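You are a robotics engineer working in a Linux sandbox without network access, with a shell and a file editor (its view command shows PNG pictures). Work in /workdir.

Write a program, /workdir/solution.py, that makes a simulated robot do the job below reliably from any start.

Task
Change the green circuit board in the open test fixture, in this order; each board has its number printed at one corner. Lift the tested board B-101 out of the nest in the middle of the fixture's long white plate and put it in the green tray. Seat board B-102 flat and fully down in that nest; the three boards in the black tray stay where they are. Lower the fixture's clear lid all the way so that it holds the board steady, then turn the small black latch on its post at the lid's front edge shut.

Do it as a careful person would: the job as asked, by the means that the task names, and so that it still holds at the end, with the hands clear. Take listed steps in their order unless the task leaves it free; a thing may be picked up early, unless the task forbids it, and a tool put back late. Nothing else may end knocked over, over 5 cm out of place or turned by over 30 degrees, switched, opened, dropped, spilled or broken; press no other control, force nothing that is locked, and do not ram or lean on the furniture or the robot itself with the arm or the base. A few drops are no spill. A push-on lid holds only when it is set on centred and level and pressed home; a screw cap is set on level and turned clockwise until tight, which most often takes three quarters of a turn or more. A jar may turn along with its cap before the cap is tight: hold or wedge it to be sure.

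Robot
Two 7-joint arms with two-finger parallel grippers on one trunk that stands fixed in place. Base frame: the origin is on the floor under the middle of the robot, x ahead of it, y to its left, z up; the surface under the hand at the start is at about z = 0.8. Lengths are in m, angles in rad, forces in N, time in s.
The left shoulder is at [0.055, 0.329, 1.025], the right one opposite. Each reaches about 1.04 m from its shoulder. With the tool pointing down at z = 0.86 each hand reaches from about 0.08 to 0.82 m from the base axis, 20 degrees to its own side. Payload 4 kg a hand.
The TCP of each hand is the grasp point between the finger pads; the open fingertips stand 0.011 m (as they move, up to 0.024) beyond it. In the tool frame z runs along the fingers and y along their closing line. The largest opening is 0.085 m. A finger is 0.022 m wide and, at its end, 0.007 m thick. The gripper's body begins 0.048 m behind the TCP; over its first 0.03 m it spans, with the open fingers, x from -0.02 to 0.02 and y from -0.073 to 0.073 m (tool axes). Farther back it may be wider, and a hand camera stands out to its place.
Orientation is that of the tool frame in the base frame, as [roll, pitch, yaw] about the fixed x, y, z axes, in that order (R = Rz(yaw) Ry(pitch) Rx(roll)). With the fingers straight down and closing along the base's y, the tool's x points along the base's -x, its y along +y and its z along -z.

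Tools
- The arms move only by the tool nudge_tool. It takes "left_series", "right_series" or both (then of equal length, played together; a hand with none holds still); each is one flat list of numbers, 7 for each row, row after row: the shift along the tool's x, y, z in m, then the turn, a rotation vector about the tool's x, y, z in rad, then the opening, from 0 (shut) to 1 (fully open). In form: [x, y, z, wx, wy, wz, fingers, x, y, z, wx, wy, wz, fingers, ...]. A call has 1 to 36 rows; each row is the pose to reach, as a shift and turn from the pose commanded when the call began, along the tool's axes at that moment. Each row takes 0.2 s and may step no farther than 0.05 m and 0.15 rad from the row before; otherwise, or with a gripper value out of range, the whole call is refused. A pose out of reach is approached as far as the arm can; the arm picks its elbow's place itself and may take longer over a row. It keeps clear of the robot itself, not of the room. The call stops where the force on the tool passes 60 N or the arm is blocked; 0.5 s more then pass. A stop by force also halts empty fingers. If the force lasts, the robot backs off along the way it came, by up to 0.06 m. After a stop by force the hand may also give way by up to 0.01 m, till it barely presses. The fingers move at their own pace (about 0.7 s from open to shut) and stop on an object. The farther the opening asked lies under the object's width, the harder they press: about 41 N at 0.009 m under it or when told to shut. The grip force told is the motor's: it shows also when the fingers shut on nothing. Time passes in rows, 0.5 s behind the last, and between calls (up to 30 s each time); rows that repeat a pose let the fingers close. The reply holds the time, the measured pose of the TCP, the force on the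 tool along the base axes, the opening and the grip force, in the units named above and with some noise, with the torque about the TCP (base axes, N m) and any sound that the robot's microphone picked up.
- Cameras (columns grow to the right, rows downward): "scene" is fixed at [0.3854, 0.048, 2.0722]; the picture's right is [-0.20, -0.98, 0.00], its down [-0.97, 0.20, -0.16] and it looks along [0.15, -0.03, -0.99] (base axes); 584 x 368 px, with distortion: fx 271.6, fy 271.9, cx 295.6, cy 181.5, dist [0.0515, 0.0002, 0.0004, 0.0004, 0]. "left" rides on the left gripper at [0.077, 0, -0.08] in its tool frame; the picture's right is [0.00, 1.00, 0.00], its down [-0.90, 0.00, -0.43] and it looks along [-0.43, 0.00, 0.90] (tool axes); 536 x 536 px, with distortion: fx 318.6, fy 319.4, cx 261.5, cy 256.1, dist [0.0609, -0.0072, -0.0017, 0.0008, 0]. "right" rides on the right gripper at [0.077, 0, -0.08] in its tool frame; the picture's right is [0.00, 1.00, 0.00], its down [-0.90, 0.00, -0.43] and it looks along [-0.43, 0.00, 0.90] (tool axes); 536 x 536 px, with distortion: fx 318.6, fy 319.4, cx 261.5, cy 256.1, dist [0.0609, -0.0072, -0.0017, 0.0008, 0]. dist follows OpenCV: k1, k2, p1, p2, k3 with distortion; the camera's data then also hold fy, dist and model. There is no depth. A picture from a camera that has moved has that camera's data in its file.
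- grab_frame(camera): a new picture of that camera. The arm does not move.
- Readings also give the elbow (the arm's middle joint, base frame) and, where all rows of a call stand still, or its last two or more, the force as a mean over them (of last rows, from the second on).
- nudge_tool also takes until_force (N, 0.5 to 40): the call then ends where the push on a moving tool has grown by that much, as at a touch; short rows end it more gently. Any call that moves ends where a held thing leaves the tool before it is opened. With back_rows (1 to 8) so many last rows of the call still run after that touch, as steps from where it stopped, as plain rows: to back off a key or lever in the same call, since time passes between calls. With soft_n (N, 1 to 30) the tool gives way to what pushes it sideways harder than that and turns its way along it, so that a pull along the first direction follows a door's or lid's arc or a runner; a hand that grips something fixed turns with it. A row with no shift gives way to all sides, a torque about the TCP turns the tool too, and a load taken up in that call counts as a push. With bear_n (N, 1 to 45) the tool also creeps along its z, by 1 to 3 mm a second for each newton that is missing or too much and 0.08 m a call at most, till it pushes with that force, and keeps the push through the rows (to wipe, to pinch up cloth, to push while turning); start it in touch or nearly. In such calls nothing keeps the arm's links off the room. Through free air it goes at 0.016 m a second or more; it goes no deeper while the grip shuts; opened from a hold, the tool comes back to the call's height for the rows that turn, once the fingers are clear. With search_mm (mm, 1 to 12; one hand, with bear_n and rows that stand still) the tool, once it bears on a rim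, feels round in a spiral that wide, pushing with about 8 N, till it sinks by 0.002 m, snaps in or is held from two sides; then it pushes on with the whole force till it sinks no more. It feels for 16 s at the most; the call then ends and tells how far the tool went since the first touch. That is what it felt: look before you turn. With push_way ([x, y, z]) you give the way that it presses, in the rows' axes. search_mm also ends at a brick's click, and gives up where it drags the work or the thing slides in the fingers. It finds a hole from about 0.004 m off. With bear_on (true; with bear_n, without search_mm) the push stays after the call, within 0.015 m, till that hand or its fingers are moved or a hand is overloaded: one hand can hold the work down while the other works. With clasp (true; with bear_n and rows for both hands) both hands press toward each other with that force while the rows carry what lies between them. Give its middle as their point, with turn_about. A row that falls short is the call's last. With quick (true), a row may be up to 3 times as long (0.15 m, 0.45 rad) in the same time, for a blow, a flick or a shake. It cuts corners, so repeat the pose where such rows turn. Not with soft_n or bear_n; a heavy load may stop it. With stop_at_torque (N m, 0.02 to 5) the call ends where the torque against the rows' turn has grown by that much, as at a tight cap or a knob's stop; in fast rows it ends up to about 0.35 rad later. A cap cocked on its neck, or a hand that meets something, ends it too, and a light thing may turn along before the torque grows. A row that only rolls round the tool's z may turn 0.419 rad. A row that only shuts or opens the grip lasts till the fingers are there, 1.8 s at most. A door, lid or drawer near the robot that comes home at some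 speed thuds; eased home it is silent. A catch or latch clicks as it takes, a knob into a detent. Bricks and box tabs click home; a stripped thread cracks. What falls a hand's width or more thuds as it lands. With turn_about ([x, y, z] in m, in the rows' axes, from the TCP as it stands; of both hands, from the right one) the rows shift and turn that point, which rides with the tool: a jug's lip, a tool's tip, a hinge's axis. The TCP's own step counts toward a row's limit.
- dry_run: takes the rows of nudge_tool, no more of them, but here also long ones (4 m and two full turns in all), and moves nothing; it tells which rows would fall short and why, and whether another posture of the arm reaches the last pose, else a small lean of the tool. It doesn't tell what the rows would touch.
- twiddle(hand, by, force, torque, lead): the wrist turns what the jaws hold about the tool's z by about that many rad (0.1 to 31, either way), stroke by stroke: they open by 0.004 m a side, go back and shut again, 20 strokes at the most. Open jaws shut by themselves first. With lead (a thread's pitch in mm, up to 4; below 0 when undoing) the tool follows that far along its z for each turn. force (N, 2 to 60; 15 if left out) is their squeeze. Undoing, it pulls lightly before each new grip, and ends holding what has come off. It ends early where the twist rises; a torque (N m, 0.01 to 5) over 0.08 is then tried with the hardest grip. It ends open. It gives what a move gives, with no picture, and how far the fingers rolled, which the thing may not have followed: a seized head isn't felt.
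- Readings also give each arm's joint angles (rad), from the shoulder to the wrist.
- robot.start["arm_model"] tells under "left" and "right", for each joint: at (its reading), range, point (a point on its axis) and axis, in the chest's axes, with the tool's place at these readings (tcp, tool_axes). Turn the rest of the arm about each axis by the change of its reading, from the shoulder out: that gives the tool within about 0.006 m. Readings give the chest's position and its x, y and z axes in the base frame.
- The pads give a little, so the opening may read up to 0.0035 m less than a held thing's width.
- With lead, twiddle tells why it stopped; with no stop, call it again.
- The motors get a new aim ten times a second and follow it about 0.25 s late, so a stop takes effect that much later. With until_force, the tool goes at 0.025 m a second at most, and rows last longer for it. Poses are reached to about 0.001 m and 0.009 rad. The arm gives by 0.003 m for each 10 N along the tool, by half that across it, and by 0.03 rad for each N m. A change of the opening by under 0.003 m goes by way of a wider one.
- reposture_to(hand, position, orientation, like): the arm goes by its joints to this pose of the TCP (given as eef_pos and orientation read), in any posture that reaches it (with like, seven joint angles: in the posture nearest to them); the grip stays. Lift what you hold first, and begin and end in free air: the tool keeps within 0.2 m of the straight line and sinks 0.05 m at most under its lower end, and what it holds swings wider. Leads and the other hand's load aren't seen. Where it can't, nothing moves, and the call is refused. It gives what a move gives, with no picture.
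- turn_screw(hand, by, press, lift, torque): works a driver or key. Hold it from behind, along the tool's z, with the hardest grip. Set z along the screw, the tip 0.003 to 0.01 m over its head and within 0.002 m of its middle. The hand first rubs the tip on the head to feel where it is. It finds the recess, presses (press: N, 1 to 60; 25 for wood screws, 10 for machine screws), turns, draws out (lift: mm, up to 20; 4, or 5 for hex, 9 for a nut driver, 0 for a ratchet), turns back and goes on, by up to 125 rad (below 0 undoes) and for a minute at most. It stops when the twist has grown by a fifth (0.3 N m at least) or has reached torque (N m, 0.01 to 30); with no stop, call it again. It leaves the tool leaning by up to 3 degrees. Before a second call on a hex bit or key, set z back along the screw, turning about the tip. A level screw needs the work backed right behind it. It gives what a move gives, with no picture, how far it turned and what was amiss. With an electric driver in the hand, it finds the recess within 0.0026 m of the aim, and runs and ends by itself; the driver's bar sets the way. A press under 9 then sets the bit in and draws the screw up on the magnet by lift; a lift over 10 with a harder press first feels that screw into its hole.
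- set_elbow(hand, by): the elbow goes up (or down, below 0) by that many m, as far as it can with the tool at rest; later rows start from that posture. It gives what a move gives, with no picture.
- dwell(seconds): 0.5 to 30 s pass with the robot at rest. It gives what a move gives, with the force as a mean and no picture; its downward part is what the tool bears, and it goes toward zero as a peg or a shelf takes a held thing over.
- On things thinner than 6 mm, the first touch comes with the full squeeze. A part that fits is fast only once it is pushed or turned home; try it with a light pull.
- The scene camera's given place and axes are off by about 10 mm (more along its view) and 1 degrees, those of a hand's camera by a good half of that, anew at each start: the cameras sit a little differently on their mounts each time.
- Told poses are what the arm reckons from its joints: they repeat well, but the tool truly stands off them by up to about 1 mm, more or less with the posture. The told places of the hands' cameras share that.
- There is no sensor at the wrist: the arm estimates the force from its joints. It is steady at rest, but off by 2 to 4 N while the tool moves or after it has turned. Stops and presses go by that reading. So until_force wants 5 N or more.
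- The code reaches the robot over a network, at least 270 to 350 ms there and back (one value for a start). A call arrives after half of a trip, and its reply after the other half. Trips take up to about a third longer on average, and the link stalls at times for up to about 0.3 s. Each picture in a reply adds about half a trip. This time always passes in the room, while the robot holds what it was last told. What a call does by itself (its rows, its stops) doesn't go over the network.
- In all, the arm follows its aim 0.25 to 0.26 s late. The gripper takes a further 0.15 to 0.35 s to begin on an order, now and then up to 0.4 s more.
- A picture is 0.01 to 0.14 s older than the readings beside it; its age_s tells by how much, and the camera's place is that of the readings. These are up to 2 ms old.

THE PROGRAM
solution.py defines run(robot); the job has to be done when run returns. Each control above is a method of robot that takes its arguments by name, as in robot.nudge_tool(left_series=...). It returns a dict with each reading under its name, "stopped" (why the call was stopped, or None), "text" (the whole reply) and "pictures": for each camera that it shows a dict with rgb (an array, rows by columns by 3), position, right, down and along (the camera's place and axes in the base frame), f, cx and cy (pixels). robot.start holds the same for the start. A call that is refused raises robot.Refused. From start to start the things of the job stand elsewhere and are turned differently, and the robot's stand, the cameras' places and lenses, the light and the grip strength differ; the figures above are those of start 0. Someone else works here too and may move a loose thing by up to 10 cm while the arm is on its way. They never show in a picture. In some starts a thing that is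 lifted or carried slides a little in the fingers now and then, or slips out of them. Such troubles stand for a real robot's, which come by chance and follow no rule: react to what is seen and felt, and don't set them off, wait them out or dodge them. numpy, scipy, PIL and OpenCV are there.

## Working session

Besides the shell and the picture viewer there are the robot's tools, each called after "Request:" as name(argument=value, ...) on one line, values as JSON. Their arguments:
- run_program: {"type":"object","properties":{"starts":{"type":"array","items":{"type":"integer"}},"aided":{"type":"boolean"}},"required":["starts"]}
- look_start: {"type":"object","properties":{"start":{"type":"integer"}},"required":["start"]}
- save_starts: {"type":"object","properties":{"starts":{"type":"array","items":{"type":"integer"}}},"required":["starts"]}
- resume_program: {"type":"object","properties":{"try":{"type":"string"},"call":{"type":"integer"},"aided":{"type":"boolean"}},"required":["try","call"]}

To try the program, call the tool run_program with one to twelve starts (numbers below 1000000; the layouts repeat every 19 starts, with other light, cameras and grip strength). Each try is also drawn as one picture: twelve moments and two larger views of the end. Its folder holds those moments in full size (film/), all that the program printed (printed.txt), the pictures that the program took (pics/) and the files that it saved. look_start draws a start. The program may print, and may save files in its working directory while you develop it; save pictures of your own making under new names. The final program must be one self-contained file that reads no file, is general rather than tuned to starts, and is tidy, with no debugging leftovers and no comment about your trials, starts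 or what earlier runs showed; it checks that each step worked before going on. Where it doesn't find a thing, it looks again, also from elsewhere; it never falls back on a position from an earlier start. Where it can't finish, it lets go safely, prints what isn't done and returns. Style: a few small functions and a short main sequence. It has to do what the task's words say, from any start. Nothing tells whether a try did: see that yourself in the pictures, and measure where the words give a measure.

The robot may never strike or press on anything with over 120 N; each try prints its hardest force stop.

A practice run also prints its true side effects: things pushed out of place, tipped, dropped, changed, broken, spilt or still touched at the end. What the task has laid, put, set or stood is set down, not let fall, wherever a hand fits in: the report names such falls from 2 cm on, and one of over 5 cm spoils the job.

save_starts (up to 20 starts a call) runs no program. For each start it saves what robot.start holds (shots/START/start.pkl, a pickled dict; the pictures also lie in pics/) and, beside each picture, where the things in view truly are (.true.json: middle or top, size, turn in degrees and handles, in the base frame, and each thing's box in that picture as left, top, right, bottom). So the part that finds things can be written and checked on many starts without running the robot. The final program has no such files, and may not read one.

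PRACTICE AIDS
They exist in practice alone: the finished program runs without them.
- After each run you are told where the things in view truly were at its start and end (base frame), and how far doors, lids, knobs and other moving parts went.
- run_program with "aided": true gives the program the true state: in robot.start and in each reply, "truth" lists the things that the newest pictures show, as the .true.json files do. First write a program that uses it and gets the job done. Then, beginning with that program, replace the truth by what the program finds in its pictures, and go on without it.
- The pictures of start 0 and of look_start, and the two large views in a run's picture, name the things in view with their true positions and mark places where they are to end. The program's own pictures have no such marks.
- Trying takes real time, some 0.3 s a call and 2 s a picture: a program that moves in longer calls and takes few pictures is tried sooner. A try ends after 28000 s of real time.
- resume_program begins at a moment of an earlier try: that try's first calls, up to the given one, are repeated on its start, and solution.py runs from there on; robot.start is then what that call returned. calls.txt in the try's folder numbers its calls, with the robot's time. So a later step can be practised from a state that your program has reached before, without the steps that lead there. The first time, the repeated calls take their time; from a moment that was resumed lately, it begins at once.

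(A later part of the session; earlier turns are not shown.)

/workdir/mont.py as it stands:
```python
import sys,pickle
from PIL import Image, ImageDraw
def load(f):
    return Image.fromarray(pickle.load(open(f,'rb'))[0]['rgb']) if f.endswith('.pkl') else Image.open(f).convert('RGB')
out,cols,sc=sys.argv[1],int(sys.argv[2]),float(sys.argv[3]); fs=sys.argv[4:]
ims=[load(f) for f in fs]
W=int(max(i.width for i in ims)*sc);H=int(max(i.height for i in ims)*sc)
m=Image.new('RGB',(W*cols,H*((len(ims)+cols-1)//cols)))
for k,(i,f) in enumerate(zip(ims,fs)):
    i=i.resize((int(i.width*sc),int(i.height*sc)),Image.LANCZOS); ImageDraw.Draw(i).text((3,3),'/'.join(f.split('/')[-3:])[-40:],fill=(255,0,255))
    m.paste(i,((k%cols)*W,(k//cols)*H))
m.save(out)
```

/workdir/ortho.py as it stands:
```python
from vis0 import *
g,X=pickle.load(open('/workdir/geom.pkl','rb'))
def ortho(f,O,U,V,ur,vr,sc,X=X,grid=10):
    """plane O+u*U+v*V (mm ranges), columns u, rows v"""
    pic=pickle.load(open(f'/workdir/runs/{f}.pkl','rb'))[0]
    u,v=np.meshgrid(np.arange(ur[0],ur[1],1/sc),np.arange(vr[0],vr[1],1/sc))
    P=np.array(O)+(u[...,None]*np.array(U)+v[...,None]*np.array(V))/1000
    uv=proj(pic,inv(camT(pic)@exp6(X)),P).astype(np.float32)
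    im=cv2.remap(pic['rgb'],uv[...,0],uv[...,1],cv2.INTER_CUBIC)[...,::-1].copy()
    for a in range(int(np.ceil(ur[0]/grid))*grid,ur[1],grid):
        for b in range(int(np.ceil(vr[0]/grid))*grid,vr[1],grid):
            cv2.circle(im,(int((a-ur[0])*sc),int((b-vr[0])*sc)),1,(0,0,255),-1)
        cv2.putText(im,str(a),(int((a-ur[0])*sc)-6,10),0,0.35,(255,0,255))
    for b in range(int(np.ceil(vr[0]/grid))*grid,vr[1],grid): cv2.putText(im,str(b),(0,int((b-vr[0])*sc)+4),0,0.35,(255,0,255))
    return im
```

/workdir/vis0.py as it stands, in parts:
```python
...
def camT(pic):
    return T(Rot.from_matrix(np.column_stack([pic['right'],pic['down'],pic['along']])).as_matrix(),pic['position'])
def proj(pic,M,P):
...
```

```bash
cd /workdir/runs/004_start0; cut -c1-210 printed.txt | grep -v -E '^(chest|right_)' | head -52;  python3 ../../mont.py ../../pics/m1.png 4 0.8 g0.pkl g1.pkl g2.pkl g4.pkl g5.pkl g6.pkl g7.pkl g8.pkl h0.pkl h2.pkl h4.pkl h5.pkl h7.pkl h8.pkl h9.pkl h10.pkl
```

```text
left re [0.45 0.15 1.1 ] at [0.4501 0.15   1.1006] stop None t 8.0 q [0.906, 0.014, 0.309, 1.763, 0.278, 1.019, -0.707] [0.069, 0.3269, 1.4449]
left to [0.712 0.137 1.021] at [0.7127 0.1355 1.0211] rot err [-0.001 -0.003  0.003] F [-0.2  1.5  3.4] gap 0.0625 stop None t 10.2 q [0.539, 0.646, 0.367, 1.143, -0.117, 0.969, -0.241] pics []
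left to [0.742 0.137 0.961] at [0.7416 0.1377 0.9611] rot err [0.001 0.005 0.   ] F [-0.9  2.4  1.7] gap 0.0625 stop None t 11.6 q [0.501, 0.747, 0.34, 1.15, -0.14, 0.852, -0.222] pics []
left to [0.742 0.137 0.931] at [0.7417 0.1364 0.9313] rot err [0.    0.002 0.   ] F [ 0.5  1.  -0.2] gap 0.0625 stop None t 13.6 q [0.501, 0.775, 0.333, 1.197, -0.145, 0.778, -0.223] pics []
left to [0.7417 0.1364 0.9313] at [0.7417 0.1366 0.9317] rot err [0. 0. 0.] F [ 0.  -0.6  1.5] gap 0.0459 stop None t 16.5 q [0.501, 0.773, 0.333, 1.196, -0.145, 0.778, -0.223] pics []
40.9
left to [0.742 0.137 0.971] at [0.7424 0.1372 0.9689] rot err [-0.001 -0.004 -0.001] F [-0.1 -0.3 -0.5] gap 0.0459 stop None t 18.0 q [0.497, 0.744, 0.339, 1.127, -0.134, 0.88, -0.227] pics []
left to [0.742 0.137 1.011] at [0.7419 0.1369 1.0131] rot err [0.003 0.006 0.002] F [-0.2 -0.7  0.5] gap 0.0 stop stopped in row 2 (left hand): the held thing left the tool; the commanded pose is now the measur
left to [ 0.2584 -0.1173  0.894 ] at [ 0.2585 -0.118   0.8943] rot err [-0.     0.005 -0.004] F [0.5 0.7 1.3] gap 0.0 stop None t 24.7 q [1.724, 0.517, 0.459, 1.869, 0.3, 0.618, -1.332] pics []
left to [ 0.2584 -0.1173  0.842 ] at [ 0.2588 -0.1177  0.8417] rot err [ 0.001 -0.001  0.001] F [-0.8 -0.2  0.8] gap 0.0 stop None t 26.4 q [1.717, 0.621, 0.459, 1.922, 0.297, 0.469, -1.372] pics []
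left to [ 0.2584 -0.1173  0.829 ] at [ 0.2584 -0.1173  0.8301] rot err [ 0.002 -0.     0.001] F [ 0.6 -1.5  1.8] gap 0.0 stop None t 27.7 q [1.719, 0.644, 0.463, 1.934, 0.295, 0.435, -1.382] pics []
ht_contact_force: [-0.4, 1.7, 0.1]
left joints allow a turn about the tool's z of: [5.236, -0.175]
left to [ 0.2584 -0.1173  0.8301] at [ 0.2582 -0.117   0.829 ] rot err [-0.    -0.    -0.002] F [0.9 0.6 1.3] gap 0.0622 stop None t 29.5 q [1.719, 0.648, 0.463, 1.936, 0.295, 0.431, -1.384] pics []
left to [ 0.2582 -0.117   0.929 ] at [ 0.2581 -0.1171  0.9295] rot err [ 0.001 -0.002  0.001] F [1.  0.4 1.3] gap 0.0622 stop None t 31.1 q [1.723, 0.45, 0.452, 1.829, 0.298, 0.712, -1.3] pics []
left to [0.3156 0.1187 0.931 ] at [0.3164 0.1194 0.9315] rot err [ 0.001  0.    -0.003] F [1.4 0.  0.2] gap 0.0622 stop None t 33.9 q [1.716, 0.316, 0.803, 2.101, 0.276, 0.866, -1.822] pics []
left to [0.3156 0.1187 0.851 ] at [0.3153 0.1181 0.8511] rot err [-0.005  0.001 -0.001] F [0.9 0.1 0.2] gap 0.0622 stop None t 35.3 q [1.621, 0.517, 0.724, 2.201, 0.19, 0.59, -1.819] pics []
left to [0.3156 0.1187 0.831 ] at [0.3157 0.1193 0.8307] rot err [-0.    -0.     0.002] F [-0.8 -0.6  0.2] gap 0.0622 stop None t 36.9 q [1.593, 0.569, 0.698, 2.222, 0.168, 0.518, -1.817] pics []
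left to [0.3157 0.1193 0.8307] at [0.3158 0.119  0.831 ] rot err [ 0.003 -0.     0.001] F [-0.7 -0.2 -0.3] gap 0.0 stop None t 39.1 q [1.593, 0.567, 0.698, 2.222, 0.168, 0.518, -1.817] pics []
left to [0.3158 0.119  0.911 ] at [0.3162 0.1187 0.911 ] rot err [ 0.003 -0.002 -0.001] F [-0.4 -0.1 -1.4] gap 0.0 stop None t 40.8 q [1.693, 0.363, 0.787, 2.133, 0.253, 0.792, -1.815] pics []
left to [0.692 0.137 0.981] at [0.6915 0.1353 0.9809] rot err [-0.004  0.001  0.007] F [-1.6  0.5 -0.8] gap 0.0 stop None t 44.0 q [0.475, 0.613, 0.187, 1.312, 0.052, 0.812, -0.363] pics []
left to [0.742 0.137 0.951] at [0.7422 0.1367 0.9508] rot err [-0.005 -0.    -0.002] F [ 0.   0.5 -0.6] gap 0.0 stop None t 45.6 q [0.422, 0.752, 0.173, 1.152, 0.028, 0.833, -0.335] pics []
left to [0.742 0.137 0.946] at [0.7424 0.1369 0.9461] rot err [ 0.005  0.002 -0.001] F [ 0.2 -0.6  0.6] gap 0.0 stop None t 46.7 q [0.415, 0.752, 0.168, 1.166, 0.021, 0.812, -0.33] pics []
left to [0.742 0.137 0.927] at [0.7422 0.137  0.944 ] rot err [0.007 0.004 0.   ] F [-1.9  0.3  0. ] gap 0.0 stop stopped in row 1 (left hand): the force on the tool changed by as much as was asked; the command
left to [0.7422 0.137  0.944 ] at [0.7417 0.1369 0.9435] rot err [-0.002 -0.004 -0.002] F [-1.6 -0.1 -2.5] gap 0.0622 stop None t 50.9 q [0.414, 0.754, 0.166, 1.169, 0.021, 0.808, -0.332] pics []
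left to [0.7417 0.1369 0.9935] at [0.7422 0.137  0.9941] rot err [ 0.001 -0.001  0.001] F [-0.9  0.3 -1.5] gap 0.0622 stop None t 52.1 q [0.41, 0.717, 0.164, 1.072, 0.021, 0.941, -0.319] pics []
left to [0.6 0.1 1.1] at [0.5992 0.0997 1.0996] rot err [ 0.001  0.003 -0.001] F [-0.2  0.3 -1.1] gap 0.0622 stop None t 54.5 q [0.637, 0.377, 0.197, 1.312, 0.131, 1.066, -0.51] pics []
[[-9.38401050e-17  4.22618262e-01  9.06307787e-01]
 [ 1.00000000e+00  2.22044605e-16  0.00000000e+00]
 [-2.01240755e-16  9.06307787e-01 -4.22618262e-01]]
left to [0.7592 0.07   1.2663] at [0.7596 0.069  1.2657] rot err [-0.002 -0.002  0.002] F [-1.2 -0.4 -1.6] gap 0.0259 stop None t 58.3 q [1.005, 0.506, 0.815, 1.178, 0.127, 0.531, -2.114] pics []
left to [0.8136 0.07   1.241 ] at [0.8135 0.0698 1.2421] rot err [-0.003  0.     0.004] F [-1.2 -1.5 -2.2] gap 0.0259 stop None t 60.7 q [0.846, 0.618, 0.723, 1.047, 0.044, 0.52, -2.053] pics []
left to [0.8426 0.07   1.2275] at [0.8425 0.0701 1.2262] rot err [ 0.005 -0.002 -0.005] F [-1.3 -0.1  0.3] gap 0.0259 stop None t 63.2 q [0.775, 0.688, 0.688, 0.96, 0.005, 0.529, -2.044] pics []
left to [0.8425 0.0701 1.2262] at [0.8424 0.0703 1.227 ] rot err [0. 0. 0.] F [-2.2 -0.4  1.2] gap 0.0096 stop None t 65.1 q [0.775, 0.686, 0.688, 0.962, 0.005, 0.529, -2.044] pics []
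26.0
left to [0.7813 0.07   1.2031] at [0.7804 0.0702 1.2021] rot err [ 0.002  0.    -0.   ] F [-3.6 -0.4  0.9] gap 0.0096 stop None t 67.9 q [0.993, 0.585, 0.834, 1.286, 0.084, 0.365, -2.135] pics []
60 [-3.9, -0.5, 0.9] 0.0096 12.4
left to [0.7138 0.07   1.1557] at [0.7143 0.0703 1.1541] rot err [0.    0.    0.002] F [-3.6 -0.6  1.1] gap 0.0096 stop None t 70.9 q [1.271, 0.562, 1.063, 1.6, 0.126, 0.187, -2.25] pics []
45 [-4.0, -0.4, 1.1] 0.0096 12.0
left to [0.661  0.07   1.0924] at [0.662  0.0701 1.0928] rot err [-0.001  0.     0.002] F [-2.5  0.8  0.3] gap 0.0096 stop None t 74.0 q [1.461, 0.639, 1.216, 1.85, 0.079, 0.003, -2.313] pics []
30 [-2.7, 0.6, -1.2] 0.0096 12.1
left to [0.662  0.0701 1.0928] at [0.6621 0.0702 1.0937] rot err [ 0.001 -0.    -0.   ] F [-1.7 -1.8 -5.6] gap 0.0226 stop None t 76.7 q [1.459, 0.635, 1.215, 1.847, 0.079, 0.007, -2.313] pics []
left to [0.6621 0.0702 1.0937] at [0.6609 0.0701 1.0909] rot err [-0.004 -0.005 -0.004] F [-4.9  0.  -4.5] gap 0.0096 stop None t 81.4 q [1.463, 0.641, 1.216, 1.848, 0.077, 0.012, -2.313] pics []
left to [0.6264 0.07   1.0176] at [0.6283 0.0703 1.0195] rot err [-0.002  0.003 -0.   ] F [-3.2  0.2  0.3] gap 0.0096 stop None t 83.2 q [1.513, 0.775, 1.216, 2.028, -0.028, -0.19, -2.353] pics []
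15 [-3.9, 0.0, -1.7] 0.0096 10.6
left to [0.6193 0.07   0.991 ] at [0.62   0.0703 0.9902] rot err [-0.004  0.003 -0.   ] F [ 0.1  0.  -1.7] gap 0.0096 stop None t 85.5 q [1.517, 0.848, 1.204, 2.073, -0.009, -0.26, -2.442] pics []
10 [-1.2, 0.8, -3.5] 0.0096 10.7
left to [0.6146 0.07   0.9638] at [0.6157 0.0701 0.9648] rot err [ 0.002  0.003 -0.002] F [ 0.7  0.9 -0.3] gap 0.0096 stop None t 87.8 q [1.503, 0.901, 1.169, 2.101, -0.051, -0.316, -2.456] pics []
5 [0.1, 1.4, -0.7] 0.0096 10.9
left to [0.6134 0.07   0.9529] at [0.6143 0.0703 0.9532] rot err [-0.     0.003 -0.002] F [ 3.6  2.1 -0.3] gap 0.0096 stop None t 90.1 q [1.497, 0.929, 1.155, 2.112, -0.07, -0.34, -2.463] pics []
3 [2.8, 2.6, -0.7] 0.0096 10.5
left to [0.6129 0.07   0.9474] at [0.6135 0.0701 0.9482] rot err [-0.002 -0.004  0.004] F [ 3.8  1.9 -0.7] gap 0.0096 stop None t 92.4 q [1.489, 0.929, 1.143, 2.115, -0.068, -0.351, -2.459] pics []
```

View /workdir/pics/m1.png

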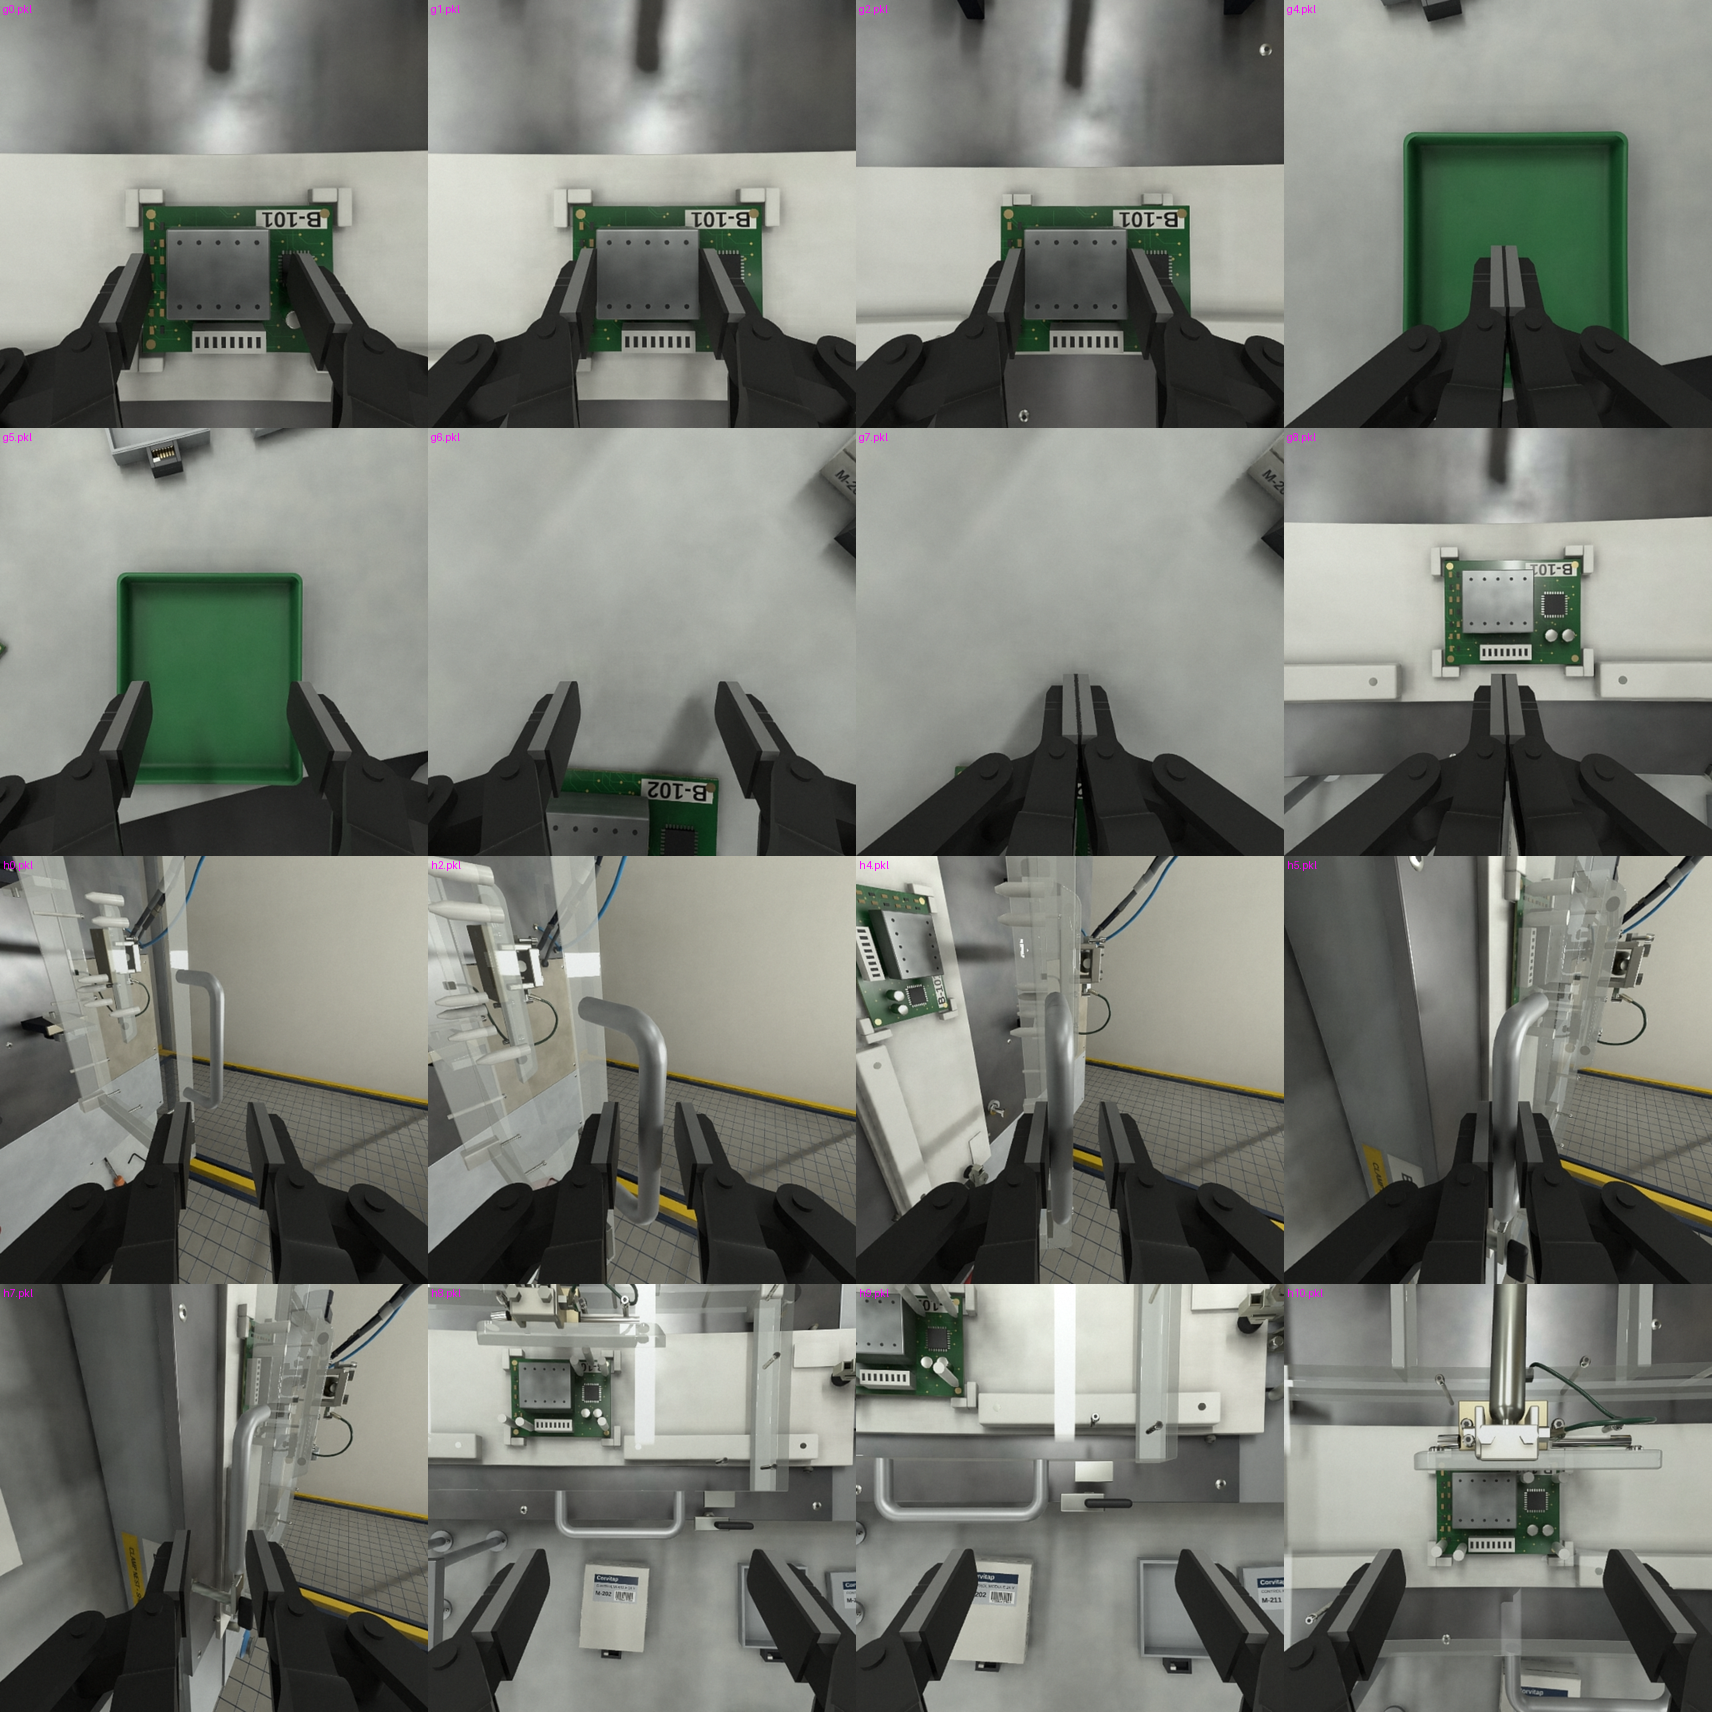

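```bash
cd /workdir; cat > t2.py <<'E'
from ortho import *
Rt=Rot.from_euler('z',-14,degrees=True).as_matrix()
A=np.hstack([ortho('004_start0/'+f,[0.259,-0.113,0.822],-Rt[:,1],-Rt[:,0],(-100,100),(-100,100),2.5,grid=20) for f in ('g4','g5')]+[ortho('004_start0/g0',[0.742,0.127,0.906],[0,-1,0],[-1,0,0],(-70,70),(-50,50),5,grid=10)])
B=np.hstack([ortho('003_start0/'+f,[0.742,0.127,0.906],[0,-1,0],[-1,0,0],(-70,70),(-50,50),4,grid=10) for f in ('c3','c5','c4')]); B=np.pad(B,((0,0),(0,A.shape[1]-B.shape[1]),(0,0)))
cv2.imwrite('pics/z.png',np.vstack([A,B]))
E
python3 t2.py; ls runs/004_start0/film; grep -n stopped runs/004_start0/printed.txt | cut -c100-400
```

```text
00_0s.png
01_14s.png
02_26s.png
03_34s.png
04_44s.png
05_58s.png
06_69s.png
07_81s.png
08_92s.png
09_98s.png
10_116s.png
11_125s.png
.5] gap 0.0 stop stopped in row 2 (left hand): the held thing left the tool; the commanded pose is now the measured one t 20.5 q [0.492, 0.712, 0.34, 1.044, -0.126, 0.986, -0.229] pics []
0. ] gap 0.0 stop stopped in row 1 (left hand): the force on the tool changed by as much as was asked; the commanded pose now lies on the row's line, as far along as the tool got t 48.6 q [0.415, 0.752, 0.166, 1.175, 0.021, 0.801, -0.332] pics []
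```

View /workdir/pics/z.png

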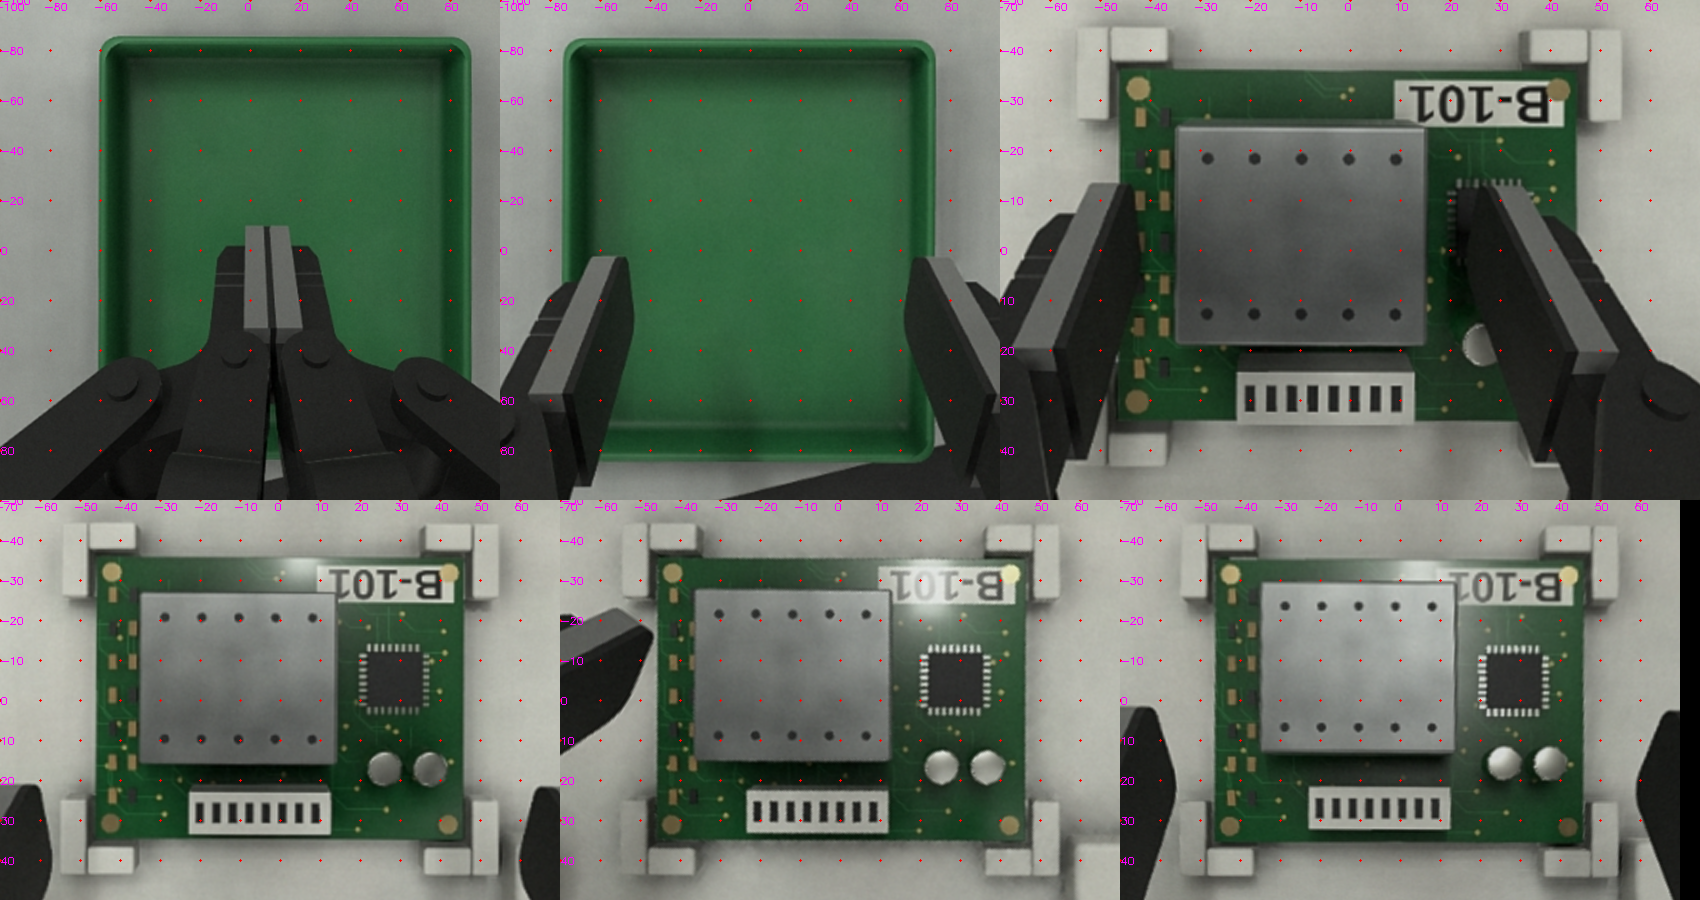

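```bash
cd /workdir; mkdir -p src; cat > src/a_geom.py <<'E'
"""Change the board in the test fixture, lower the lid and shut the latch.

Poses are 4 x 4 matrices in the base frame, lengths are in m and angles in degrees.
A board's frame has its origin under the board's middle and x pointing away from the
white connector. The nest's frame is that of a board seated in it.
"""
import cv2
import numpy as np
from numpy.linalg import inv, norm
from scipy import fft, ndimage, optimize
from scipy.spatial.transform import Rotation

BENCH_Z = 0.80
NEST_Z = BENCH_Z + 0.10
CAN_WIDTH = 0.0455              # the metal can on a board, by which it is held
TRAY_SIZE = (0.170, 0.150)
TRAY_RIM, TRAY_FLOOR = 0.022, 0.003
LEAN = 25                       # at this lean of the fingers the hand camera looks straight down


class Trouble(Exception):
    """A step cannot be finished."""


# ------------------------------------------------------------------ poses

def frame(point=(0, 0, 0), yaw=0, pitch=0, roll=0):
    pose = np.eye(4)
    pose[:3, :3] = Rotation.from_euler("xyz", [roll, pitch, yaw], degrees=True).as_matrix()
    pose[:3, 3] = point
    return pose


def twist(x):
    """The pose for a shift and a rotation vector."""
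    pose = frame(x[:3])
    pose[:3, :3] = Rotation.from_rotvec(x[3:6]).as_matrix()
    return pose


def carry_points(pose, points):
    return np.asarray(points) @ pose[:3, :3].T + pose[:3, 3]


def raised(pose, height):
    return frame((0, 0, height)) @ pose


def yaw_of(pose):
    return np.degrees(np.arctan2(pose[1, 0], pose[0, 0]))


def tilt_of(pose):
    return np.degrees(np.arccos(np.clip(pose[2, 2], -1, 1)))


def levelled(pose):
    return frame(pose[:3, 3], yaw_of(pose))


def hand_at(point, yaw=0, lean=LEAN):
    """The tool with its fingers down and leaning toward yaw, its camera on the upper side."""
    return frame(point, yaw, -lean, 180)


# ------------------------------------------------------------------ shapes
# A shape is a list of edge samples: point, direction (anticlockwise round the shape) and
# +1 where the inside is darker, -1 where it is lighter, 0 where it may be either.

def box(x, y, z, size_x, size_y, shade, pitch=4.0):
    """The edge of a level rectangle, given in mm."""
    rows = []
    for side, (half, length) in enumerate(2 * [(size_x / 2, size_y), (size_y / 2, size_x)]):
        out = np.array([np.cos(side * np.pi / 2), np.sin(side * np.pi / 2), 0])
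        along = np.cross((0, 0, 1), out)
        count = max(1, round(length / pitch))
        for t in (np.arange(count) + 0.5) / count - 0.5:
            rows.append([*((x, y, z) + half * out + 0.9 * t * length * along) / 1000, *along, shade])
    return np.array(rows)


def disc(x, y, z, radius, shade, count):
    """The edge of a level circle, given in mm."""
    return np.array([[(x + radius * np.cos(a)) / 1000, (y + radius * np.sin(a)) / 1000, z / 1000,
                      -np.sin(a), np.cos(a), 0, shade]
                     for a in np.arange(count) * 2 * np.pi / count])


CORNERS = [(-1, -1), (-1, 1), (1, 1), (1, -1)]
BOARD_PARTS = np.vstack([box(0, 0, 1.6, 72, 94, 0),            # outline
                         box(6, 10, 17, 39.5, 45.2, 0),        # can
                         box(-27, 5, 10, 10.2, 34.2, -1),      # connector
                         box(5, -29, 2.6, 14, 14, 1)])         # chip
BOARD_MARKS = np.vstack([disc(6 + 14 * i, 10 + 8.5 * j, 17, 1, 1, 4)               # holes in the can
                         for i in (-1, 1) for j in range(-2, 3)]
                        + [box(-27, 4 * j - 8.5, 10, 5, 2, 1, 2.5) for j in range(8)]  # slots
                        + [disc(32.1 * i, 43.1 * j, 1.6, 2.4, -1, 6) for i, j in CORNERS])  # pads
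BOARD_HULL = np.array([(0.036 * i, 0.047 * j, 0) for i, j in CORNERS]
                      + [(0.006 + 0.02 * i, 0.01 + 0.023 * j, 0.017) for i, j in CORNERS])
NEST_BLOCKS = np.vstack([box(40.5 * i, 42.5 * j, 5, 6, 12, -1, 2.5) for i, j in CORNERS]
                        + [box(34.5 * i, 51.5 * j, 5, 18, 6, -1, 2.5) for i, j in CORNERS])
E
cat > src/b_view.py <<'E'


# ------------------------------------------------------------------ seeing

class View:
    """A picture with its camera's pose."""

    def __init__(self, picture, mount=np.eye(4)):
        self.picture = picture
        self.told = frame(picture["position"])
        axes = np.column_stack([picture["right"], picture["down"], picture["along"]])
        self.told[:3, :3] = Rotation.from_matrix(axes).as_matrix()
        self.camera = self.told @ mount
        self.rgb = np.asarray(picture["rgb"], np.float32)
        self.grey = cv2.GaussianBlur(self.rgb.mean(axis=2), (0, 0), 0.6)

    def project(self, pose, points):
        """Pixels of points that are given in the frame pose."""
        local = carry_points(inv(self.camera) @ pose, points)
        x, y = np.moveaxis(np.clip(local[..., :2] / np.maximum(local[..., 2:], 1e-3), -2, 2), -1, 0)
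        pic = self.picture
        k1, k2, p1, p2, k3 = pic.get("dist", np.zeros(5))
        r2 = x * x + y * y
        radial = 1 + r2 * (k1 + r2 * (k2 + r2 * k3))
        u = x * radial + 2 * p1 * x * y + p2 * (r2 + 2 * x * x)
        v = y * radial + 2 * p2 * x * y + p1 * (r2 + 2 * y * y)
        return np.stack([pic["f"] * u + pic["cx"], pic.get("fy", pic["f"]) * v + pic["cy"]], -1)

    def plan(self, image, pose, count, step, outside=None):
        """The image laid on the xy plane of pose: count by count cells, the first index along x."""
        ticks = (np.arange(count) - (count - 1) / 2) * step
        points = np.stack([*np.meshgrid(ticks, ticks, indexing="ij"), np.zeros((count, count))], -1)
        border = cv2.BORDER_REPLICATE if outside is None else cv2.BORDER_CONSTANT
        return cv2.remap(image, self.project(pose, points).astype(np.float32), None,
                         cv2.INTER_LINEAR, borderMode=border, borderValue=outside or 0)

    def greenness(self):
        red, green, blue = np.moveaxis(cv2.GaussianBlur(self.rgb, (0, 0), 1), -1, 0)
        return (green - np.maximum(red, blue)) / (green + 20)

    def edges(self, pose, shape, reach):
        """For each sample of the shape, the image edge within reach (m): pixel, normal, found."""
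        pixels = self.project(pose, shape[:, :3])
        along = self.project(pose, shape[:, :3] + 1e-4 * shape[:, 3:6]) - pixels
        normal = along[:, ::-1] * (-1, 1) / (norm(along, axis=1, keepdims=True) + 1e-9)
        reach = max(1.2, reach * self.picture["f"] / norm(pose[:3, 3] - self.camera[:3, 3]))
        offsets = np.arange(-np.ceil(reach) - 1, np.ceil(reach) + 1.1, 0.5)
        spots = pixels[:, None] + offsets[:, None] * normal[:, None]
        grey = ndimage.map_coordinates(self.grey, [spots[..., 1], spots[..., 0]], cval=np.nan)
        rise = np.nan_to_num(grey[:, 2:] - grey[:, :-2])
        rise = np.where(shape[:, 6:], rise * shape[:, 6:], abs(rise))
        before, here, after = rise[:, :-2], rise[:, 1:-1], rise[:, 2:]
        offsets = offsets[2:-2] + 0.25 * (before - after) / np.minimum(before - 2 * here + after, -1e-6)
        peak = (here >= before) & (here >= after) & (here > 2.5)
        score = np.sqrt(here * peak + 0.0) * np.exp(-(offsets / reach) ** 2)
        best = np.arange(len(shape)), score.argmax(axis=1)
        found = peak[best]
        return pixels + np.where(found, offsets[best], 0)[:, None] * normal, normal, found

    def fit(self, pose, stages, stiff=0.5):
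        """Move pose till the shapes lie on the image's edges; stages are (shape, reach)."""
        for shape, reach in stages:
            pixels, normal, found = self.edges(pose, shape, reach)

            def misses(x):
                apart = (self.project(pose @ twist(x), shape[:, :3]) - pixels) * normal
                return np.r_[apart.sum(axis=1) * found, 10 * x[:3], stiff * x[3:5], 0.5 * x[5]]

            pose = pose @ twist(optimize.least_squares(
                misses, np.zeros(6), loss="cauchy", f_scale=300 * reach,
                x_scale=3 * [1e-3] + 3 * [1e-2], max_nfev=20).x)
        return pose

    def agreement(self, pose, shape, pixels=0.7):
        """The share of the shape's samples that lie on an image edge."""
        spots, _, found = self.edges(pose, shape, 0.001)
        return np.mean(found & (norm(spots - self.project(pose, shape[:, :3]), axis=1) < pixels))


def edge_directions(view, pose, count, step):
    """Edges on the plane of pose as complex numbers: size up to 1, angle twice the edge's."""
    grey = cv2.GaussianBlur(view.plan(view.grey, pose, 2 * count, step / 2), (0, 0), 0.7)
    slope = np.gradient(grey, axis=0) + 1j * np.gradient(grey, axis=1)
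    field = slope ** 2 / (abs(slope) ** 2 + (0.04 * grey + 1) ** 2)
    return ndimage.gaussian_filter(field.reshape(count, 2, count, 2).mean(axis=(1, 3)), 0.6)


def board_guesses(view, middle, count=256, step=0.002):
    """Places round middle, and at its height, that look like a level board: (score, pose), best first."""
    layers = [(BOARD_PARTS[np.isclose(BOARD_PARTS[:, 2], z)],
               fft.fft2(edge_directions(view, raised(frame(middle), z), count, step).astype(np.complex64)))
              for z in np.unique(BOARD_PARTS[:, 2])]
    yaws, scores = np.arange(0, 360, 5), []
    for yaw in yaws:
        total = 0
        for shape, spectrum in layers:
            cells = np.round(carry_points(frame(yaw=yaw), shape[:, :3]) / step).astype(int) % count
            along = carry_points(frame(yaw=yaw), shape[:, 3:6])
            stamp = np.zeros((count, count), np.complex64)
            stamp[cells[:, 0], cells[:, 1]] = -(along[:, 0] + 1j * along[:, 1]) ** 2
            total = total + spectrum * fft.fft2(stamp).conj()
        scores.append(fft.ifft2(total).real / len(BOARD_PARTS))
    green = (view.plan(view.greenness(), frame(middle), count, step, 0.0) > 0.1).astype(np.float32)
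    best = np.max(scores, axis=0) * (cv2.blur(green, 2 * (round(0.08 / step),)) > 0.05)
    peaks = np.argwhere((best == ndimage.maximum_filter(best, round(0.06 / step))) & (best > 0.15))
    return sorted(((best[i, j], frame(middle + np.r_[(np.array([i, j]) - (count - 1) / 2) * step, 0],
                                      yaws[np.argmax([score[i, j] for score in scores])]))
                   for i, j in peaks), key=lambda guess: -guess[0])


def fit_board(view, guess):
    """The board's pose near the guess, and how well its small marks agree."""
    whole = np.vstack([BOARD_PARTS, BOARD_MARKS])
    pose = view.fit(guess, [(BOARD_PARTS, 0.005), (BOARD_PARTS, 0.003)], stiff=20)
    pose = view.fit(pose, [(BOARD_PARTS, 0.002), (whole, 0.001), (whole, 0.0007)])
    return pose, view.agreement(pose, BOARD_MARKS)


def find_tray(view, middle, held=None, count=200, step=0.004):
    """The green tray's pose, or None. What the fingers and a held board hide counts for nothing."""
    evidence = np.where(view.greenness() > 0.15, 1, -1).astype(np.float32)
    evidence[view.rgb.max(axis=2) < 0.4 * np.median(view.grey)] = 0
    if held is not None:
        outline = cv2.convexHull(view.project(held, 1.1 * BOARD_HULL).astype(np.int32))
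        cv2.fillConvexPoly(evidence, outline, 0)
    plan = view.plan(evidence, frame((*middle[:2], BENCH_Z + TRAY_RIM)), count, step, 0.0)
    ticks = np.arange(-36, 37) * step
    cells = np.stack([*np.meshgrid(ticks, ticks, indexing="ij"), np.zeros((73, 73))], -1)
    best, tray = 0.2, None
    for yaw in range(0, 180, 3):
        beyond = (abs(carry_points(frame(yaw=-yaw), cells)[..., :2]) - np.array(TRAY_SIZE) / 2).max(axis=-1)
        stamp = np.clip(-2 * beyond / step, -1, 1) * (beyond < 0.02)
        score = cv2.filter2D(plan, -1, stamp / abs(stamp).sum(), borderType=cv2.BORDER_CONSTANT)
        if score.max() > best:
            cell = np.array(np.unravel_index(score.argmax(), score.shape))
            best, tray = score.max(), frame((*(middle[:2] + (cell - (count - 1) / 2) * step), BENCH_Z), yaw)
    return tray, best
E
cat src/a_geom.py src/b_view.py > dev.py
cat > t3.py <<'E'
from dev import *
import pickle,json,time
np.set_printoptions(precision=3,suppress=True,linewidth=200)
for s in range(19):
    d=pickle.load(open(f'shots/{s}/start.pkl','rb')); th=json.load(open(f'shots/{s}/pics/000_scene.true.json'))['things']
    tr=[o for o in th if o['name']=='green tray'][0]; b=[o for o in th if o['name']=='circuit board' and abs(o['centre'][2]-0.809)<1e-3][0]
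    t,sc=find_tray(View(d['pictures']['scene']),np.array([0.3,-0.1]))
    out=f"{s} tray {sc:.2f} {(t[:2,3]-tr['top'][:2])} {(yaw_of(t)+90-tr['yaw']+90)%180-90:.0f}"
    v=View(d['pictures']['left']); t0=time.time(); G=board_guesses(v,np.array([0.35,0.25,0.8])); t1=time.time()
    for sc,p in G[:3]:
        q,a=fit_board(v,p); out+=f" | {sc:.2f} {(p[:2,3]-b['centre'][:2])} {(yaw_of(p)+90-b['yaw']+180)%360-180:.0f} fit {a:.2f} z {q[2,3]:.3f}"
    print(out,round(t1-t0,2),round(time.time()-t1,2))
E
python3 t3.py
```

```text
0 tray 0.92 [-0.006  0.029] -1 | 0.63 [-0.001  0.002] 0 fit 0.96 z 0.807 0.22 0.04
1 tray 0.96 [-0.009  0.003] -1 | 0.64 [0.01  0.013] 2 fit 0.92 z 0.788 0.17 0.04
2 tray 0.92 [ 0.    -0.008] -1 | 0.63 [-0.009 -0.005] -2 fit 0.98 z 0.808 | 0.16 [ 0.075 -0.009] -92 fit 0.07 z 0.794 0.17 0.09
3 tray 0.93 [-0.011  0.009] -2 | 0.64 [-0.008 -0.011] 0 fit 0.93 z 0.806 | 0.20 [ 0.054 -0.145] 90 fit 0.07 z 0.793 | 0.20 [-0.076  0.025] -50 fit 0.00 z 0.821 0.16 0.18
4 tray 0.95 [0.01 0.  ] 1 | 0.23 [-0.002 -0.002] 0 fit 0.24 z 0.800 0.17 0.05
5 tray 0.86 [-0.029  0.006] -1 | 0.63 [-0.    -0.007] 2 fit 0.98 z 0.802 0.17 0.04
6 tray 0.91 [-0.007 -0.002] -2 | 0.67 [0.007 0.003] 1 fit 0.88 z 0.796 0.17 0.04
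7 tray 0.96 [-0.003  0.005] -2 | 0.40 [-0.007  0.002] 0 fit 0.46 z 0.798 | 0.16 [-0.009 -0.06 ] 5 fit 0.04 z 0.828 | 0.16 [-0.055  0.07 ] 75 fit 0.01 z 0.807 0.16 0.18
8 tray 0.83 [-0.02  -0.009] -1 | 0.46 [0.007 0.002] -2 fit 0.87 z 0.795 | 0.25 [-0.037  0.008] 33 fit 0.00 z 0.800 | 0.21 [ 0.065 -0.142] -57 fit 0.02 z 0.829 0.17 0.17
9 tray 0.96 [0.032 0.008] -2 | 0.61 [-0.005 -0.001] -2 fit 0.92 z 0.804 | 0.21 [-0.043  0.045] -2 fit 0.11 z 0.764 0.17 0.1
10 tray 0.96 [ 0.018 -0.014] -1 | 0.65 [-0.003  0.006] -2 fit 0.94 z 0.792 | 0.21 [ 0.017 -0.06 ] -2 fit 0.07 z 0.798 0.17 0.1
11 tray 0.91 [-0.007  0.013] 0 | 0.45 [-0.002 -0.012] 1 fit 0.62 z 0.809 | 0.18 [-0.068  0.   ] -114 fit 0.03 z 0.861 0.17 0.11
12 tray 0.85 [0.014 0.007] 1 | 0.64 [-0.001  0.002] 2 fit 0.98 z 0.801 | 0.17 [-0.069 -0.188] 112 fit 0.01 z 0.806 0.17 0.1
13 tray 0.87 [ 0.023 -0.011] -1 | 0.66 [0.004 0.003] -2 fit 0.98 z 0.796 0.17 0.04
14 tray 0.91 [-0.023 -0.012] 1 | 0.46 [-0.005 -0.009] 0 fit 0.71 z 0.812 | 0.16 [ 0.047 -0.021] 175 fit 0.09 z 0.815 0.17 0.11
15 tray 0.93 [-0.001 -0.006] 2 | 0.74 [-0.003 -0.002] -1 fit 0.96 z 0.798 | 0.19 [ 0.051 -0.01 ] 174 fit 0.40 z 0.807 0.17 0.1
16 tray 0.95 [ 0.018 -0.015] -1 | 0.68 [ 0.002 -0.007] 0 fit 0.94 z 0.801 | 0.17 [0.014 0.047] 5 fit 0.09 z 0.823 | 0.17 [ 0.064 -0.025] -75 fit 0.21 z 0.825 0.17 0.16
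17 tray 0.94 [ 0.005 -0.017] 1 | 0.65 [-0.001 -0.005] -2 fit 0.98 z 0.802 | 0.15 [-0.061 -0.007] -2 fit 0.09 z 0.777 0.17 0.11
18 tray 0.94 [-0.011  0.026] 0 | 0.37 [-0.004 -0.011] 0 fit 0.46 z 0.816 | 0.20 [0.048 0.009] -180 fit 0.43 z 0.818 | 0.16 [ 0.05  -0.029] 155 fit 0.02 z 0.797 0.17 0.17
```

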